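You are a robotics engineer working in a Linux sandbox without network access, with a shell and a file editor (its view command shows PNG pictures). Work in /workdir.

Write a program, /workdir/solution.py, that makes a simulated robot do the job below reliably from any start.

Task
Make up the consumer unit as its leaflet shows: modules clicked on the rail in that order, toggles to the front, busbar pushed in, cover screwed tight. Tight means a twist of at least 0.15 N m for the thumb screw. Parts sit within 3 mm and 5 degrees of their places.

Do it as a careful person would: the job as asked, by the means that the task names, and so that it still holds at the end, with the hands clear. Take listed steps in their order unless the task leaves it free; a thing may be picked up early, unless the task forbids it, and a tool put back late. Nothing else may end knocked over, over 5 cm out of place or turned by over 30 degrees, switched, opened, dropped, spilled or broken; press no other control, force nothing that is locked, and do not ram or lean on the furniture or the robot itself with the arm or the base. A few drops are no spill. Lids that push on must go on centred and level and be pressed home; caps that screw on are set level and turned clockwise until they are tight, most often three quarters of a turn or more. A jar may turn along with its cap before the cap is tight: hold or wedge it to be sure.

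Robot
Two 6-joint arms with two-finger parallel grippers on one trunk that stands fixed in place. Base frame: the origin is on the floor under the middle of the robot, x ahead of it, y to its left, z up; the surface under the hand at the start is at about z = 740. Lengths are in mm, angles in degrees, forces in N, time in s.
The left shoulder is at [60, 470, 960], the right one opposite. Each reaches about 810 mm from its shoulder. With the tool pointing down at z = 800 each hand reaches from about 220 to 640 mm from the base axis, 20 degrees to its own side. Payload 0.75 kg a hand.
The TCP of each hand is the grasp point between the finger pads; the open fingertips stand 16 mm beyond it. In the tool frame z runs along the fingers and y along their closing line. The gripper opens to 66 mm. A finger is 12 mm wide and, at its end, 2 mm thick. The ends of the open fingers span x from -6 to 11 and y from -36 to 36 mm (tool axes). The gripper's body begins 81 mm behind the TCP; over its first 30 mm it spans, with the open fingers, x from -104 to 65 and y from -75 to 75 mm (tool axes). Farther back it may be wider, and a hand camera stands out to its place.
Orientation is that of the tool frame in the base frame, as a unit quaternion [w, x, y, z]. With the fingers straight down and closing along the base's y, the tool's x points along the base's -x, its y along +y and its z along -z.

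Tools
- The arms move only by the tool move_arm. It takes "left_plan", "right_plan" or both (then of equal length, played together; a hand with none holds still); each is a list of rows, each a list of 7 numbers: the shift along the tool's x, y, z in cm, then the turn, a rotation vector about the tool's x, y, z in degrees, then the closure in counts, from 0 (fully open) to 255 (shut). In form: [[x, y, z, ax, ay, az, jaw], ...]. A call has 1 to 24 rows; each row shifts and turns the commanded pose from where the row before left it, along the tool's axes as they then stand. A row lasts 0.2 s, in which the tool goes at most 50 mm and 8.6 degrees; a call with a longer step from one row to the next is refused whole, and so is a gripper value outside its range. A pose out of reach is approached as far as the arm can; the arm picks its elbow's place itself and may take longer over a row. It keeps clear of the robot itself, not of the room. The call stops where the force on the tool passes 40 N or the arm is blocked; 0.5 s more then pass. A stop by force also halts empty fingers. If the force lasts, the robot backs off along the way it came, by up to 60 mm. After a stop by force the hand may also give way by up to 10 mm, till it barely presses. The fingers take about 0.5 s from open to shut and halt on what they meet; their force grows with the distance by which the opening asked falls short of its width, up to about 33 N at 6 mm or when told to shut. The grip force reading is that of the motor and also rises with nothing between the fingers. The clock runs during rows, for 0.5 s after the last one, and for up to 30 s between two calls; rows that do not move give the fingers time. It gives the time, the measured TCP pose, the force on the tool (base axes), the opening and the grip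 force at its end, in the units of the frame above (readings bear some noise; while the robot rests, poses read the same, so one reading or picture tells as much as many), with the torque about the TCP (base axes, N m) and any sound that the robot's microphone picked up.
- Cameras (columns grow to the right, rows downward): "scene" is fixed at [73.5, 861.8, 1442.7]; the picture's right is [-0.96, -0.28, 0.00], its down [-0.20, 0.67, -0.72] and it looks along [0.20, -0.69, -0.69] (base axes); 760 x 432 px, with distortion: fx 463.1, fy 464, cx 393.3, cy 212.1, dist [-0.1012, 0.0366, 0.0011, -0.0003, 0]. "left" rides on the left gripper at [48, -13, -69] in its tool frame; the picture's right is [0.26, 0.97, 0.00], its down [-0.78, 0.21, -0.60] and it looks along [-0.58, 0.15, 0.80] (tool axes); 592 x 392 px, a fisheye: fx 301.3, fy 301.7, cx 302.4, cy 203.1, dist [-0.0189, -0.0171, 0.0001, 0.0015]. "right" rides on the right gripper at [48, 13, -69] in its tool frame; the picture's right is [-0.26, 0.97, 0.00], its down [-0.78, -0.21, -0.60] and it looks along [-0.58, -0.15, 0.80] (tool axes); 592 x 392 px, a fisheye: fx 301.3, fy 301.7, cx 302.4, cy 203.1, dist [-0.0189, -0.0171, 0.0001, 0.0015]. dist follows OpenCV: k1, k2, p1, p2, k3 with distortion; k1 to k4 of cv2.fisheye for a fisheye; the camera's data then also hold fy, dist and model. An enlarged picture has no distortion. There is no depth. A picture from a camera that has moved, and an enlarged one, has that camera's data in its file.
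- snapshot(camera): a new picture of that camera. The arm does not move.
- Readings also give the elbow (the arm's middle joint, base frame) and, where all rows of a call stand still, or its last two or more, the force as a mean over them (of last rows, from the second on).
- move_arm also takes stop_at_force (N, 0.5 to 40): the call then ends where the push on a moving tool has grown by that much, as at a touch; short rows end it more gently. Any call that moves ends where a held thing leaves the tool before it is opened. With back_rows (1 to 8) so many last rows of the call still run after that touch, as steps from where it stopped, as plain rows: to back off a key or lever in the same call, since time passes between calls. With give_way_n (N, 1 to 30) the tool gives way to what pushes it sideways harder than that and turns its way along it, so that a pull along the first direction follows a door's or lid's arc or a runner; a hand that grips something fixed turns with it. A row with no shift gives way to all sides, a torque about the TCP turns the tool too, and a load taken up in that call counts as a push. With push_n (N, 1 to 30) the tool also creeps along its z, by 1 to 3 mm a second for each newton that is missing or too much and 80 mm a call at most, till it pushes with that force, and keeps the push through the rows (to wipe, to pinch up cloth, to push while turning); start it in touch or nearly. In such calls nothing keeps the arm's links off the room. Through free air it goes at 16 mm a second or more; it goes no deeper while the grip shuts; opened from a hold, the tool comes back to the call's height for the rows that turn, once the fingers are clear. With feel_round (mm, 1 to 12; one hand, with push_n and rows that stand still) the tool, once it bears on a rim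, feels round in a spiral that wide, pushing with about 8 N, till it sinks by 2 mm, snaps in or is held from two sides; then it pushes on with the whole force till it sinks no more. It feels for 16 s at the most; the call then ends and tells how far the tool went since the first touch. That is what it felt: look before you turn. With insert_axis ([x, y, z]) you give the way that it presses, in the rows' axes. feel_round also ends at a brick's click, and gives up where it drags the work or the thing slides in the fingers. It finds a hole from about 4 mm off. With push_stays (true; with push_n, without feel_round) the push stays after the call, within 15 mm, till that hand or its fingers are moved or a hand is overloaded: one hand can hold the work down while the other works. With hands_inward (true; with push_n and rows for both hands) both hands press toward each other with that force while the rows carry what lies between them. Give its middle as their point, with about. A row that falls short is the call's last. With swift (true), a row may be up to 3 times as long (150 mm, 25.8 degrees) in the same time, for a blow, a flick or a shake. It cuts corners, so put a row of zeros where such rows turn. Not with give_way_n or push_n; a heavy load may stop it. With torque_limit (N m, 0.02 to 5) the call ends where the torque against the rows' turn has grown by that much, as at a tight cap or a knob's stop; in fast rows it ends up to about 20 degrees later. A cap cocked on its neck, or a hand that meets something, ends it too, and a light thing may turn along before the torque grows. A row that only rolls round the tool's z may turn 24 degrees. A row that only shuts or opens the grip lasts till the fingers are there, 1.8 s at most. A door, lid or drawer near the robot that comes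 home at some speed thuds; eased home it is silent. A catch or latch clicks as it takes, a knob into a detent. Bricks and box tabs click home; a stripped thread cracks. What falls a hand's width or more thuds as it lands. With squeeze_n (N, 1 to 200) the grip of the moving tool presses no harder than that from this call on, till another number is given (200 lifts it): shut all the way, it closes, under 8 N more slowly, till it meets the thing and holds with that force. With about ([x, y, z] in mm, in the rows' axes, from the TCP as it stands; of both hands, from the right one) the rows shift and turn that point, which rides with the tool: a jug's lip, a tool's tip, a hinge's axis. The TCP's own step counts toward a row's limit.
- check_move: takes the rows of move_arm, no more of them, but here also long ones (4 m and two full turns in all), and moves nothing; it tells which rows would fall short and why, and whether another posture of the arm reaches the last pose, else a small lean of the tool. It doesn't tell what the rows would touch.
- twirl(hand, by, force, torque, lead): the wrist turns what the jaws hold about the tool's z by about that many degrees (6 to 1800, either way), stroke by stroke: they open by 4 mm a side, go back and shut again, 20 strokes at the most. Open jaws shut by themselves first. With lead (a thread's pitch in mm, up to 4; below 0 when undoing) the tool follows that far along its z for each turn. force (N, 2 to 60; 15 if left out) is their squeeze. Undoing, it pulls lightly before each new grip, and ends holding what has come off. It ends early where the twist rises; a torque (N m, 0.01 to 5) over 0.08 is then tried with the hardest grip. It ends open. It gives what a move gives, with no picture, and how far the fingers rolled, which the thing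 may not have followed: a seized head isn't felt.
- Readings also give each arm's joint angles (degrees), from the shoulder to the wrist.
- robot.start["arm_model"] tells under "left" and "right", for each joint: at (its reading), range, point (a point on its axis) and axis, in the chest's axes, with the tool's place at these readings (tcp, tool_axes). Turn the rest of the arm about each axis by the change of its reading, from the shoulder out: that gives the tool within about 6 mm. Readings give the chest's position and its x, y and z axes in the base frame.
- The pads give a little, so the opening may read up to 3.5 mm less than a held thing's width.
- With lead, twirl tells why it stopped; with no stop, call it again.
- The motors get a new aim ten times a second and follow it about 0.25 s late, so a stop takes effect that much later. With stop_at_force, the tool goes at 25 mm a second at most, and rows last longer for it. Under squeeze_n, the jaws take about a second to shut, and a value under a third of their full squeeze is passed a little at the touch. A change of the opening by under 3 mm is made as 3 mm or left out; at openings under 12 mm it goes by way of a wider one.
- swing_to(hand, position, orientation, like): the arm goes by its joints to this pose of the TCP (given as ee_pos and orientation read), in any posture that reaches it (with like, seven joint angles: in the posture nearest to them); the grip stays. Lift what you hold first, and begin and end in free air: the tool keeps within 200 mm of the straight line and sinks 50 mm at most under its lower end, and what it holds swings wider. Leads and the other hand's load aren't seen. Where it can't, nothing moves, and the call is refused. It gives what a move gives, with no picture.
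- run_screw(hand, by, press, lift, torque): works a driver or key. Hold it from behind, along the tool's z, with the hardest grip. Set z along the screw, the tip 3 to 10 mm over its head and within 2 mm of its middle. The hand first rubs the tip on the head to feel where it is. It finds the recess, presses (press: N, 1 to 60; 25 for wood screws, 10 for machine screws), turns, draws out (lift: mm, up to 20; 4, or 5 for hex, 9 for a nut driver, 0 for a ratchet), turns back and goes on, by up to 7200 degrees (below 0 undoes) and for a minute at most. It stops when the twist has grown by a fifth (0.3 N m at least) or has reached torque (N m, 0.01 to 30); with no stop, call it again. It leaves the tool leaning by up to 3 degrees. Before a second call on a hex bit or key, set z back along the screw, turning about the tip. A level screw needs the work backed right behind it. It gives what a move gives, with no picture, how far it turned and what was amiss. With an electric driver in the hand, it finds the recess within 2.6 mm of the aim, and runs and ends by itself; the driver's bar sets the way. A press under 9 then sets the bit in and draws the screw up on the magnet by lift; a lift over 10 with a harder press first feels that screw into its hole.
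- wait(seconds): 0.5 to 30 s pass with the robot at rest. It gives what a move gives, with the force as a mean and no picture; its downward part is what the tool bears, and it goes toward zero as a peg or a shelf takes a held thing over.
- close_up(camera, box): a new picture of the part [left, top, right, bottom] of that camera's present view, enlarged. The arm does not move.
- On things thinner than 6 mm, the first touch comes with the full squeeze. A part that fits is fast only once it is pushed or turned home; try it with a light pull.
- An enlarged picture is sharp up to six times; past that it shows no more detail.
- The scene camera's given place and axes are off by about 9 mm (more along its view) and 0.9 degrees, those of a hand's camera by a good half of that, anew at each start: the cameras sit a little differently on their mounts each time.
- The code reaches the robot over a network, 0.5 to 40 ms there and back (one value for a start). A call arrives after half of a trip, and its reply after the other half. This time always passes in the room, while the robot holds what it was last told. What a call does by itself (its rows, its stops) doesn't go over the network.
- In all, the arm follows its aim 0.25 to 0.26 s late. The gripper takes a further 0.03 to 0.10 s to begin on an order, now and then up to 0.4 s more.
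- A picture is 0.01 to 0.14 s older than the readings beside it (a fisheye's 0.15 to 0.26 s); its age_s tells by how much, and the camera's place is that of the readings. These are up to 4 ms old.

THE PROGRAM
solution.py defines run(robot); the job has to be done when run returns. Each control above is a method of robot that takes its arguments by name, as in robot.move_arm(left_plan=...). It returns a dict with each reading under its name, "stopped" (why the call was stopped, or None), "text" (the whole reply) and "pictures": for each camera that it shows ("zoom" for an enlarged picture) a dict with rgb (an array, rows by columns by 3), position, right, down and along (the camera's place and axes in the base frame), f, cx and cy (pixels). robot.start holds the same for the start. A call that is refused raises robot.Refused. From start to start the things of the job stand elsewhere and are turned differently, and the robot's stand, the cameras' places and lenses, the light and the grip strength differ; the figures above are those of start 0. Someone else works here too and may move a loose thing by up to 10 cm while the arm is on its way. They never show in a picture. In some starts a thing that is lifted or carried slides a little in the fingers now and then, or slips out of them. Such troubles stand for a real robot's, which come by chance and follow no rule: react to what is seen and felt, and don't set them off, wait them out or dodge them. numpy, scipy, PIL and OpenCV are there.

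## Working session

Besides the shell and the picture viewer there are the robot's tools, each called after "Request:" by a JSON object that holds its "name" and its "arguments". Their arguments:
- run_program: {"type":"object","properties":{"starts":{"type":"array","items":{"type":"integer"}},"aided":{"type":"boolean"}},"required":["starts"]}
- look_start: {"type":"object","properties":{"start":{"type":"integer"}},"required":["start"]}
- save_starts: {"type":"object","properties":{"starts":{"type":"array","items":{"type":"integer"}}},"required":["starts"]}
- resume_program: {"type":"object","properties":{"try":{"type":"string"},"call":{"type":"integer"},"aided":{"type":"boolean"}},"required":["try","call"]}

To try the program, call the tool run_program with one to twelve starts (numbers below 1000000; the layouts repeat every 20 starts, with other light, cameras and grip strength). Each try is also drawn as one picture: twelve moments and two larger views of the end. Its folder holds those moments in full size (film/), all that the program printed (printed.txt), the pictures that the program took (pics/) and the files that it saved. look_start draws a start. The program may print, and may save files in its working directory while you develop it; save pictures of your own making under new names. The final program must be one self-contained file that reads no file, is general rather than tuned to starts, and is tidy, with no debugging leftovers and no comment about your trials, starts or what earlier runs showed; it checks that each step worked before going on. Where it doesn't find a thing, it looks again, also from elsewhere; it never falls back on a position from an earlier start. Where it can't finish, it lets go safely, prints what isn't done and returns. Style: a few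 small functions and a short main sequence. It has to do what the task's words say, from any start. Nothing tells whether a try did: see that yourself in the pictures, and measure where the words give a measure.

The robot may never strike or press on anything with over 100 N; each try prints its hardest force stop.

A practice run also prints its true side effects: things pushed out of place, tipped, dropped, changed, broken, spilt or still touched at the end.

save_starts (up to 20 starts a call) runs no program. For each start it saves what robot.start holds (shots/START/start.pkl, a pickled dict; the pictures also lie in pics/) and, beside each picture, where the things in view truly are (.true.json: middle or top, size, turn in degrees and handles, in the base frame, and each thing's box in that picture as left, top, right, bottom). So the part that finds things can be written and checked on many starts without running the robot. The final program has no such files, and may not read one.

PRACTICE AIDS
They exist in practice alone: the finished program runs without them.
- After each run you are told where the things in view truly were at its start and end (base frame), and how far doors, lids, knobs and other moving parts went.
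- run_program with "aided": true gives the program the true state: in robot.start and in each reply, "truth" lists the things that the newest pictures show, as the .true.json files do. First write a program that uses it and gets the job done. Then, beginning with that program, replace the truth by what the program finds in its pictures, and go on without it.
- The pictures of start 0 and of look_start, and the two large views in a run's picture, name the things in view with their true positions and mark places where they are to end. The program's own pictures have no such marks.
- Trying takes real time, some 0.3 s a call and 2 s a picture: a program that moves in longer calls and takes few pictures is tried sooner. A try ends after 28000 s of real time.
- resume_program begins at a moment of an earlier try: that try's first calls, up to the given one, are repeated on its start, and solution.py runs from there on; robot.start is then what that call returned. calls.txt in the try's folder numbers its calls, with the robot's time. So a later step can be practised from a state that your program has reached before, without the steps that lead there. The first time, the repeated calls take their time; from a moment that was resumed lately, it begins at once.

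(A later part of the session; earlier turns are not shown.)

View /workdir/tmp/a1.png

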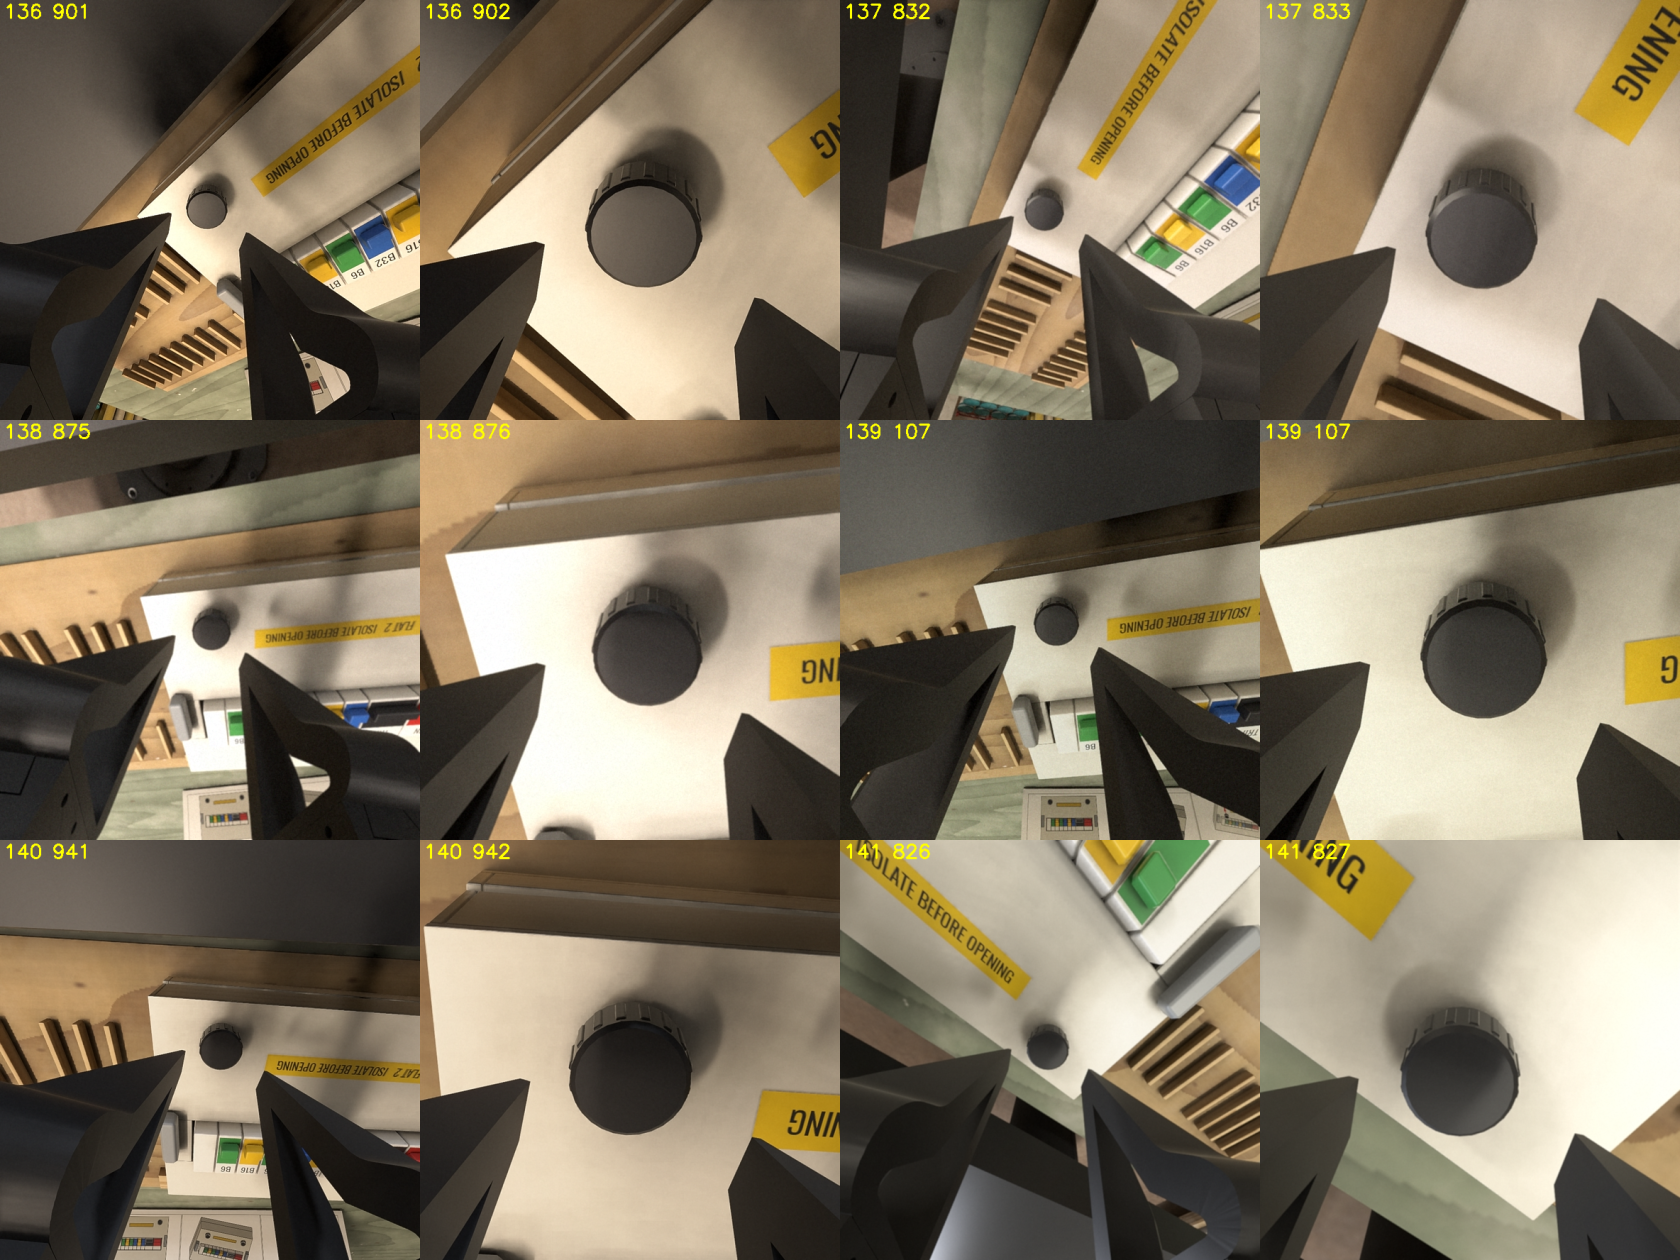

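View /workdir/tmp/a2.png

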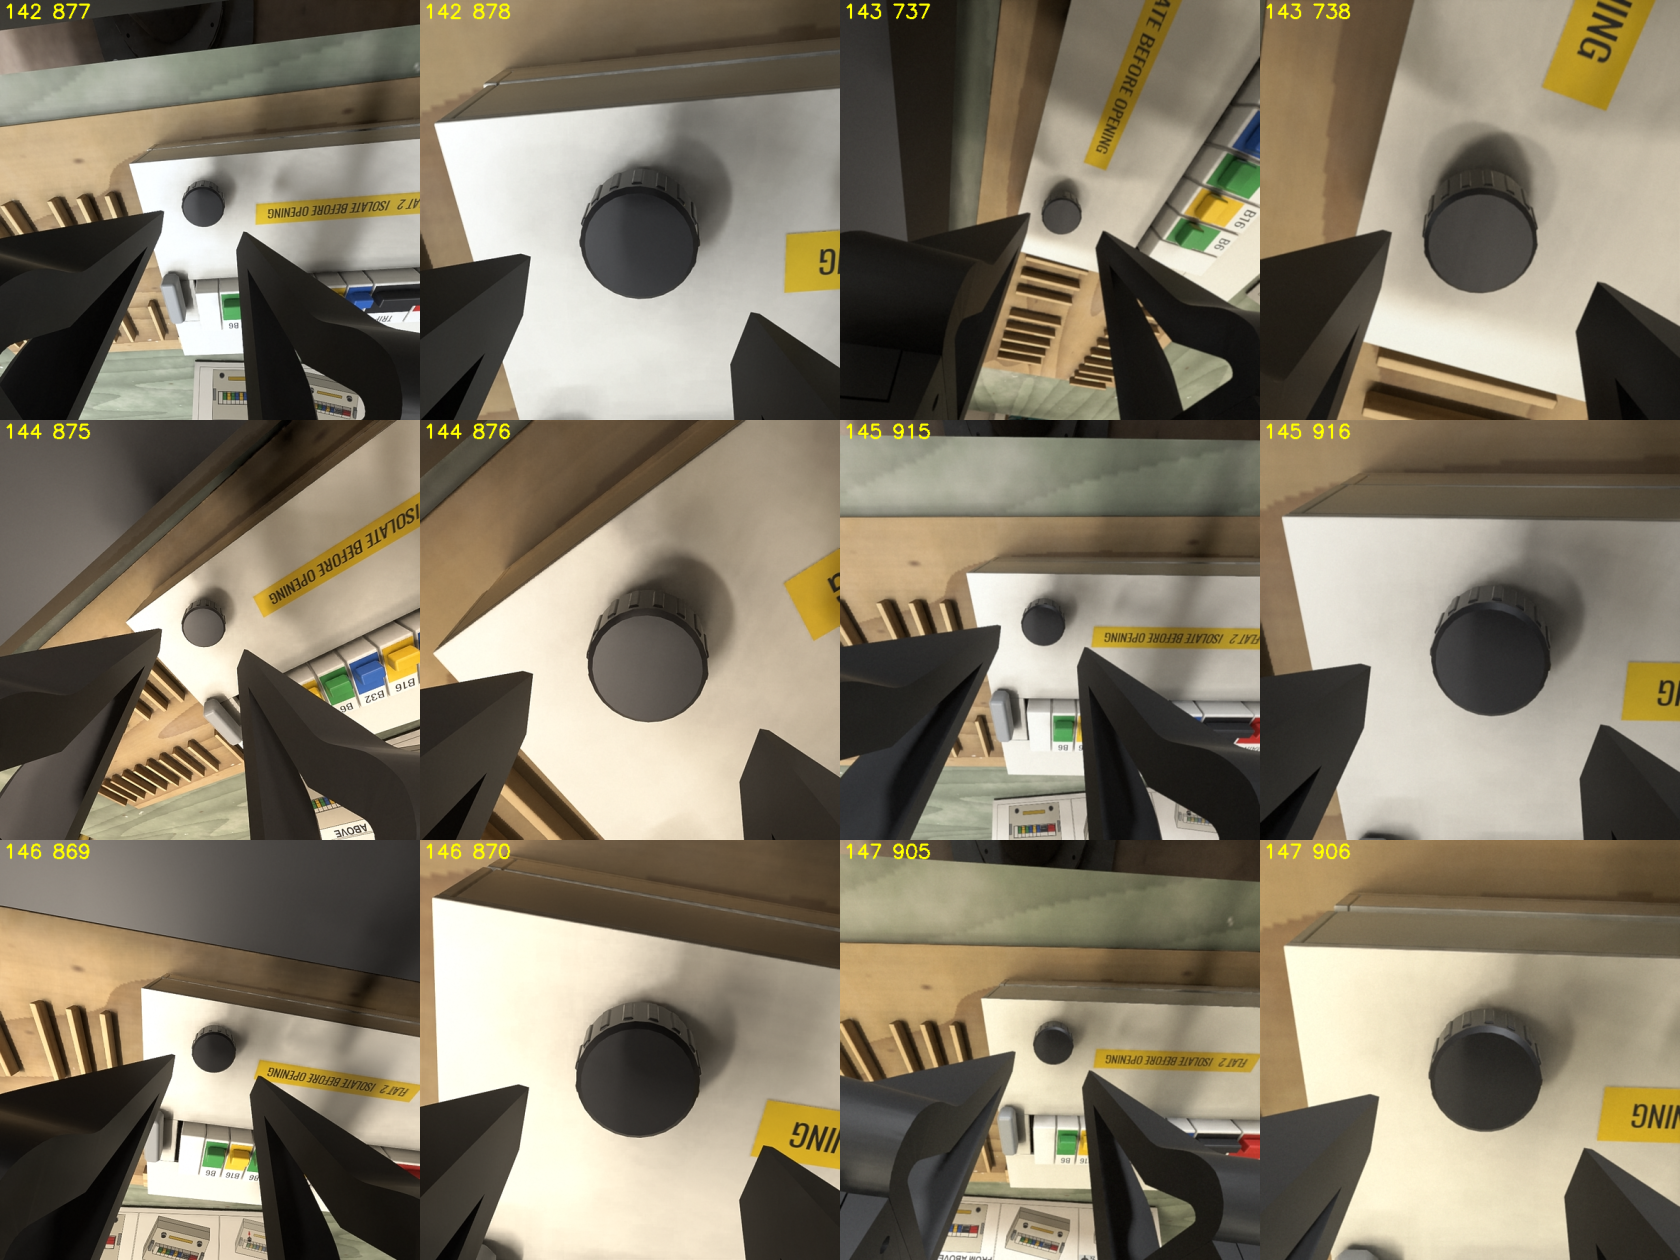

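```bash
cd /workdir; python3 -m py_compile solution.py && echo compiles; grep -nE "open\(|imwrite|imread|pickle|truth|np\.load|np\.save|dbg|DEBUG" solution.py | head; grep -n "print(" solution.py; sed -n 1945,1973p solution.py; for s in 136 137 138 139 140 141 142 143 144 145 146 147; do echo "== $s: $(wc -l < runs/051_start$s/printed.txt) lines; $(cmp runs/051_start$s/solution.py solution.py && echo same)"; cut -c1-110 runs/051_start$s/printed.txt; done
```

```text
compiles
1941:            print(f'Trouble: {trouble}.')
1953:            print(f'Trouble: {trouble}.')
1972:        print('Not done:', '; '.join(what for what, *_ in work) + '.')
def clear_away(bench):
    """Puts down what is still held and takes both hands out of the way."""
    for arm, pose in (bench.right, bench.PARKED['right']), (bench.left, down((330, 60, 1060), 0)):
        try:
            if arm.load:
                put_down(bench, arm)
            arm.travel(pose, 880)
        except (Trouble, arm.robot.Refused) as trouble:
            print(f'Trouble: {trouble}.')


def plan_of_work():
    return [('find the parts', Bench.survey),
            *[(f'click the {name} module on', click_on, name, x) for name, x in MODULES],
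            ('push the busbar in', push_busbar), ('put the cover on', put_cover_on),
            ('start the right screw', start_screw, POST_X), ('start the left screw', start_screw, -POST_X),
            ('tighten the left screw', tighten_screw, -POST_X), ('tighten the right screw', tighten_screw, POST_X)]


def run(robot):
    bench = Bench(robot, [cover(), *(module(name) for name, _ in MODULES), busbar(), screw(), screw()])
    work = plan_of_work()
    try:
        while work:
            attempt(bench, *work[0][1:])
            work.pop(0)
    except Trouble:
        print('Not done:', '; '.join(what for what, *_ in work) + '.')
    clear_away(bench)
== 136: 2 lines; same
Trouble: the left arm was stopped: stopped in row 9 (left hand): the held thing left the tool; the commanded p
Trouble: the right arm was stopped: stopped in row 7 (right hand): the held thing left the tool; the commanded
== 137: 0 lines; same
== 138: 0 lines; same
== 139: 3 lines; same
Trouble: the screw did not get tight.
Trouble: the fingers missed the screw.
Trouble: the left arm was stopped: stopped in row 2 (left hand): the held thing left the tool; the commanded p
== 140: 3 lines; same
Trouble: no way to grip the screw part was found.
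Trouble: no way to grip the screw part was found.
Trouble: the left arm was stopped: stopped in row 9 (left hand): the held thing left the tool; the commanded p
== 141: 0 lines; same
== 142: 2 lines; same
Trouble: the right arm was stopped: stopped in row 9 (right hand): the held thing left the tool; the commanded
Trouble: the fingers missed the cover part.
== 143: 0 lines; same
== 144: 1 lines; same
Trouble: the left arm was stopped: stopped in row 2 (left hand): the held thing left the tool; the commanded p
== 145: 2 lines; same
Trouble: the left arm was stopped: stopped in row 7 (left hand): the force on the tool passed its limit at 40 
Trouble: the screw part is not where it was.
== 146: 0 lines; same
== 147: 2 lines; same
Trouble: the right arm was stopped: stopped in row 6 (right hand): the held thing left the tool; the commanded
Trouble: the right arm was stopped: stopped in row 5 (right hand): the held thing left the tool; the commanded
```

View /workdir/runs/051_start145/film.png

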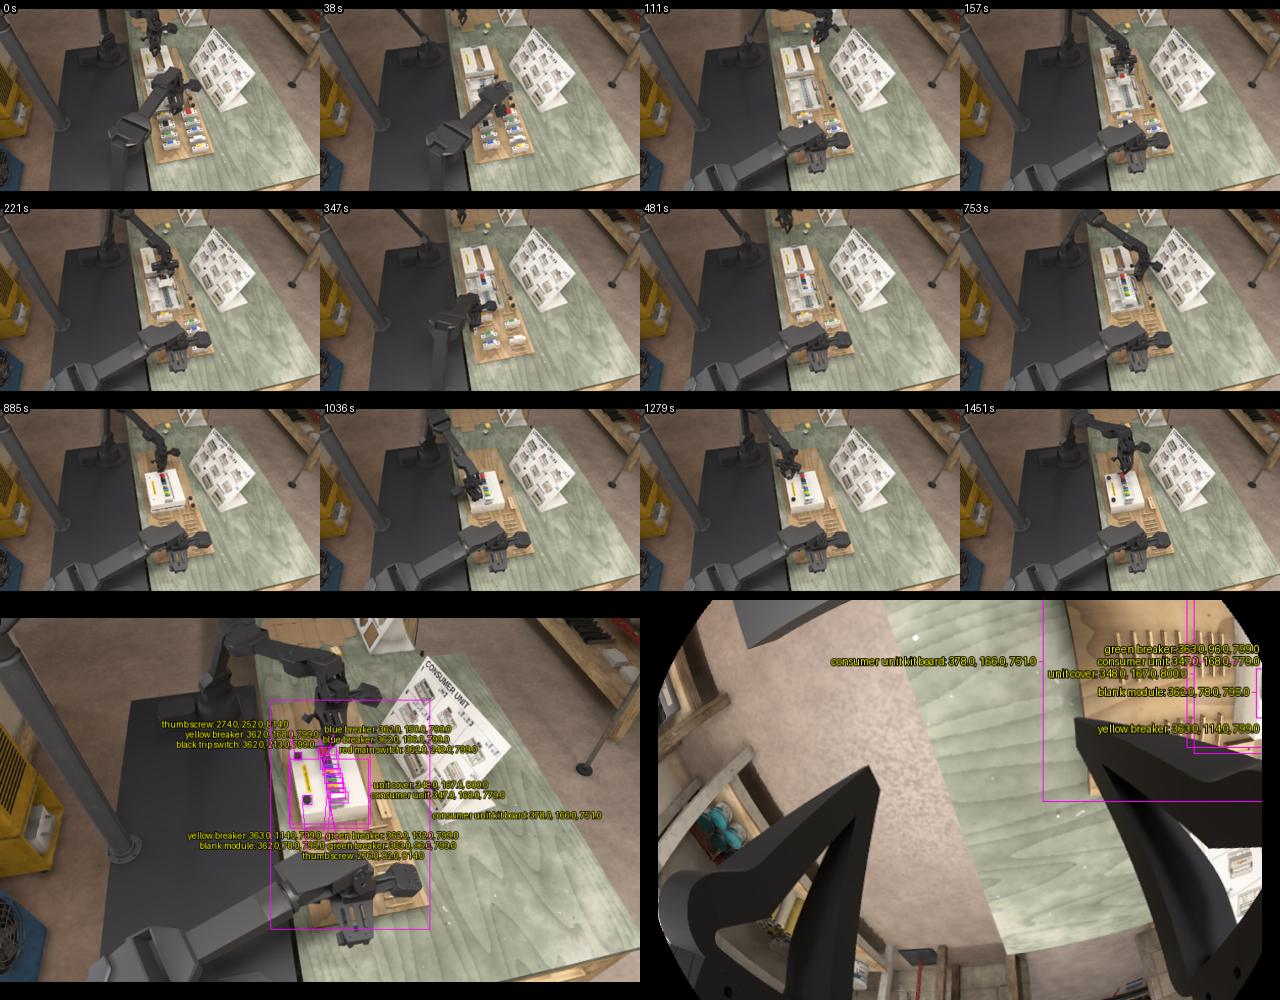

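View /workdir/runs/051_start140/film.png

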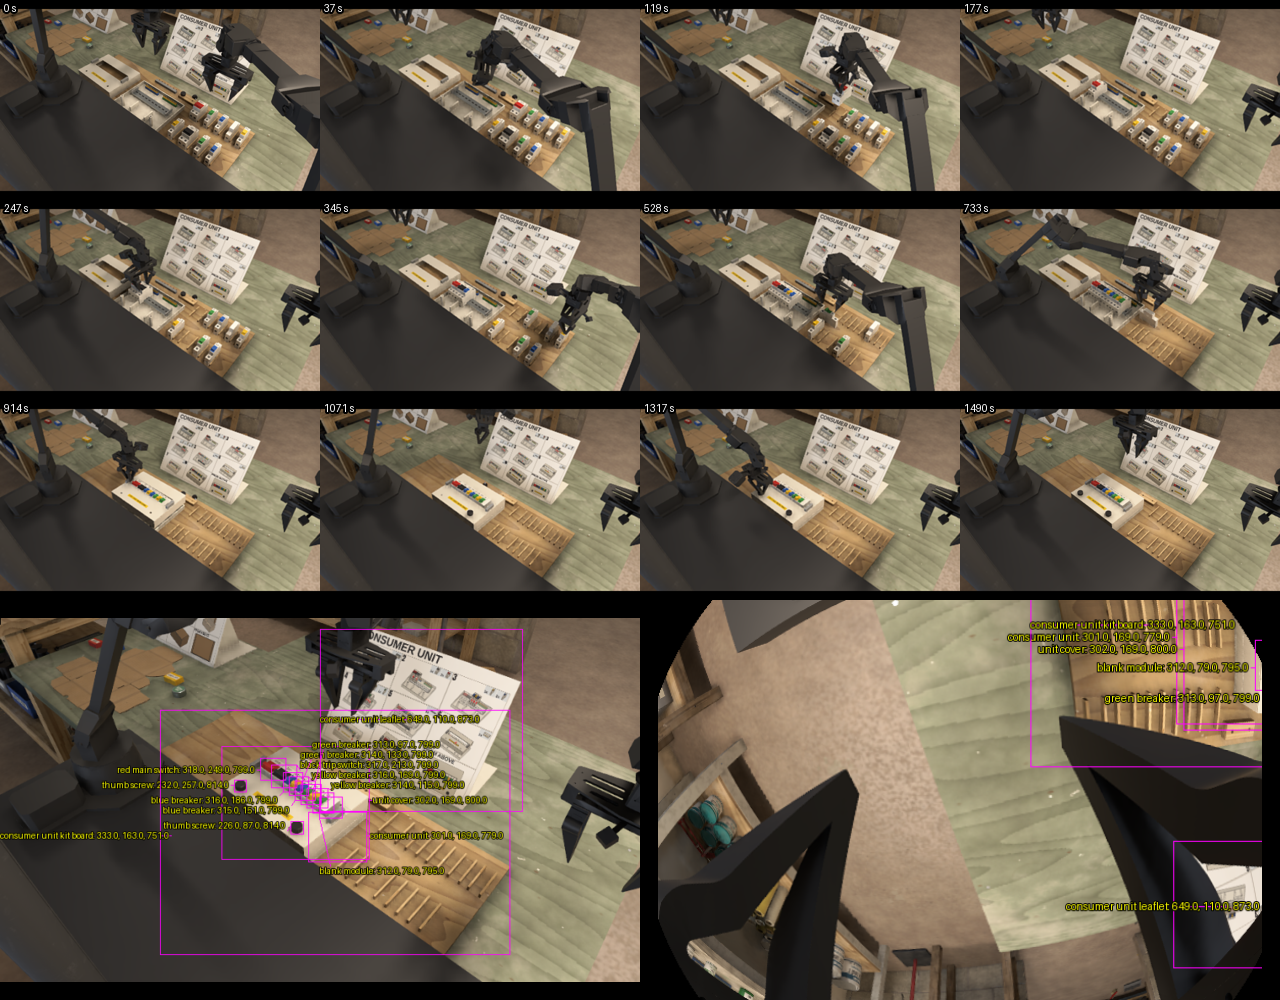

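```bash
cd /workdir; for s in 136 139 140 142 144 145 147; do echo "== $s"; grep -vE "^[0-9]+ [0-9.]+ s [a-z_]+$" runs/051_start$s/calls.txt | cut -c1-200 | grep -iE "left the tool|40 N|thud" | head; done; head -5 runs/051_start145/calls.txt
```

```text
== 136
== 139
== 140
== 142
== 144
== 145
== 147
1 3.1 s move_arm
2 4.4 s move_arm
3 4.4 s close_up
4 6.2 s move_arm
5 6.2 s close_up
```

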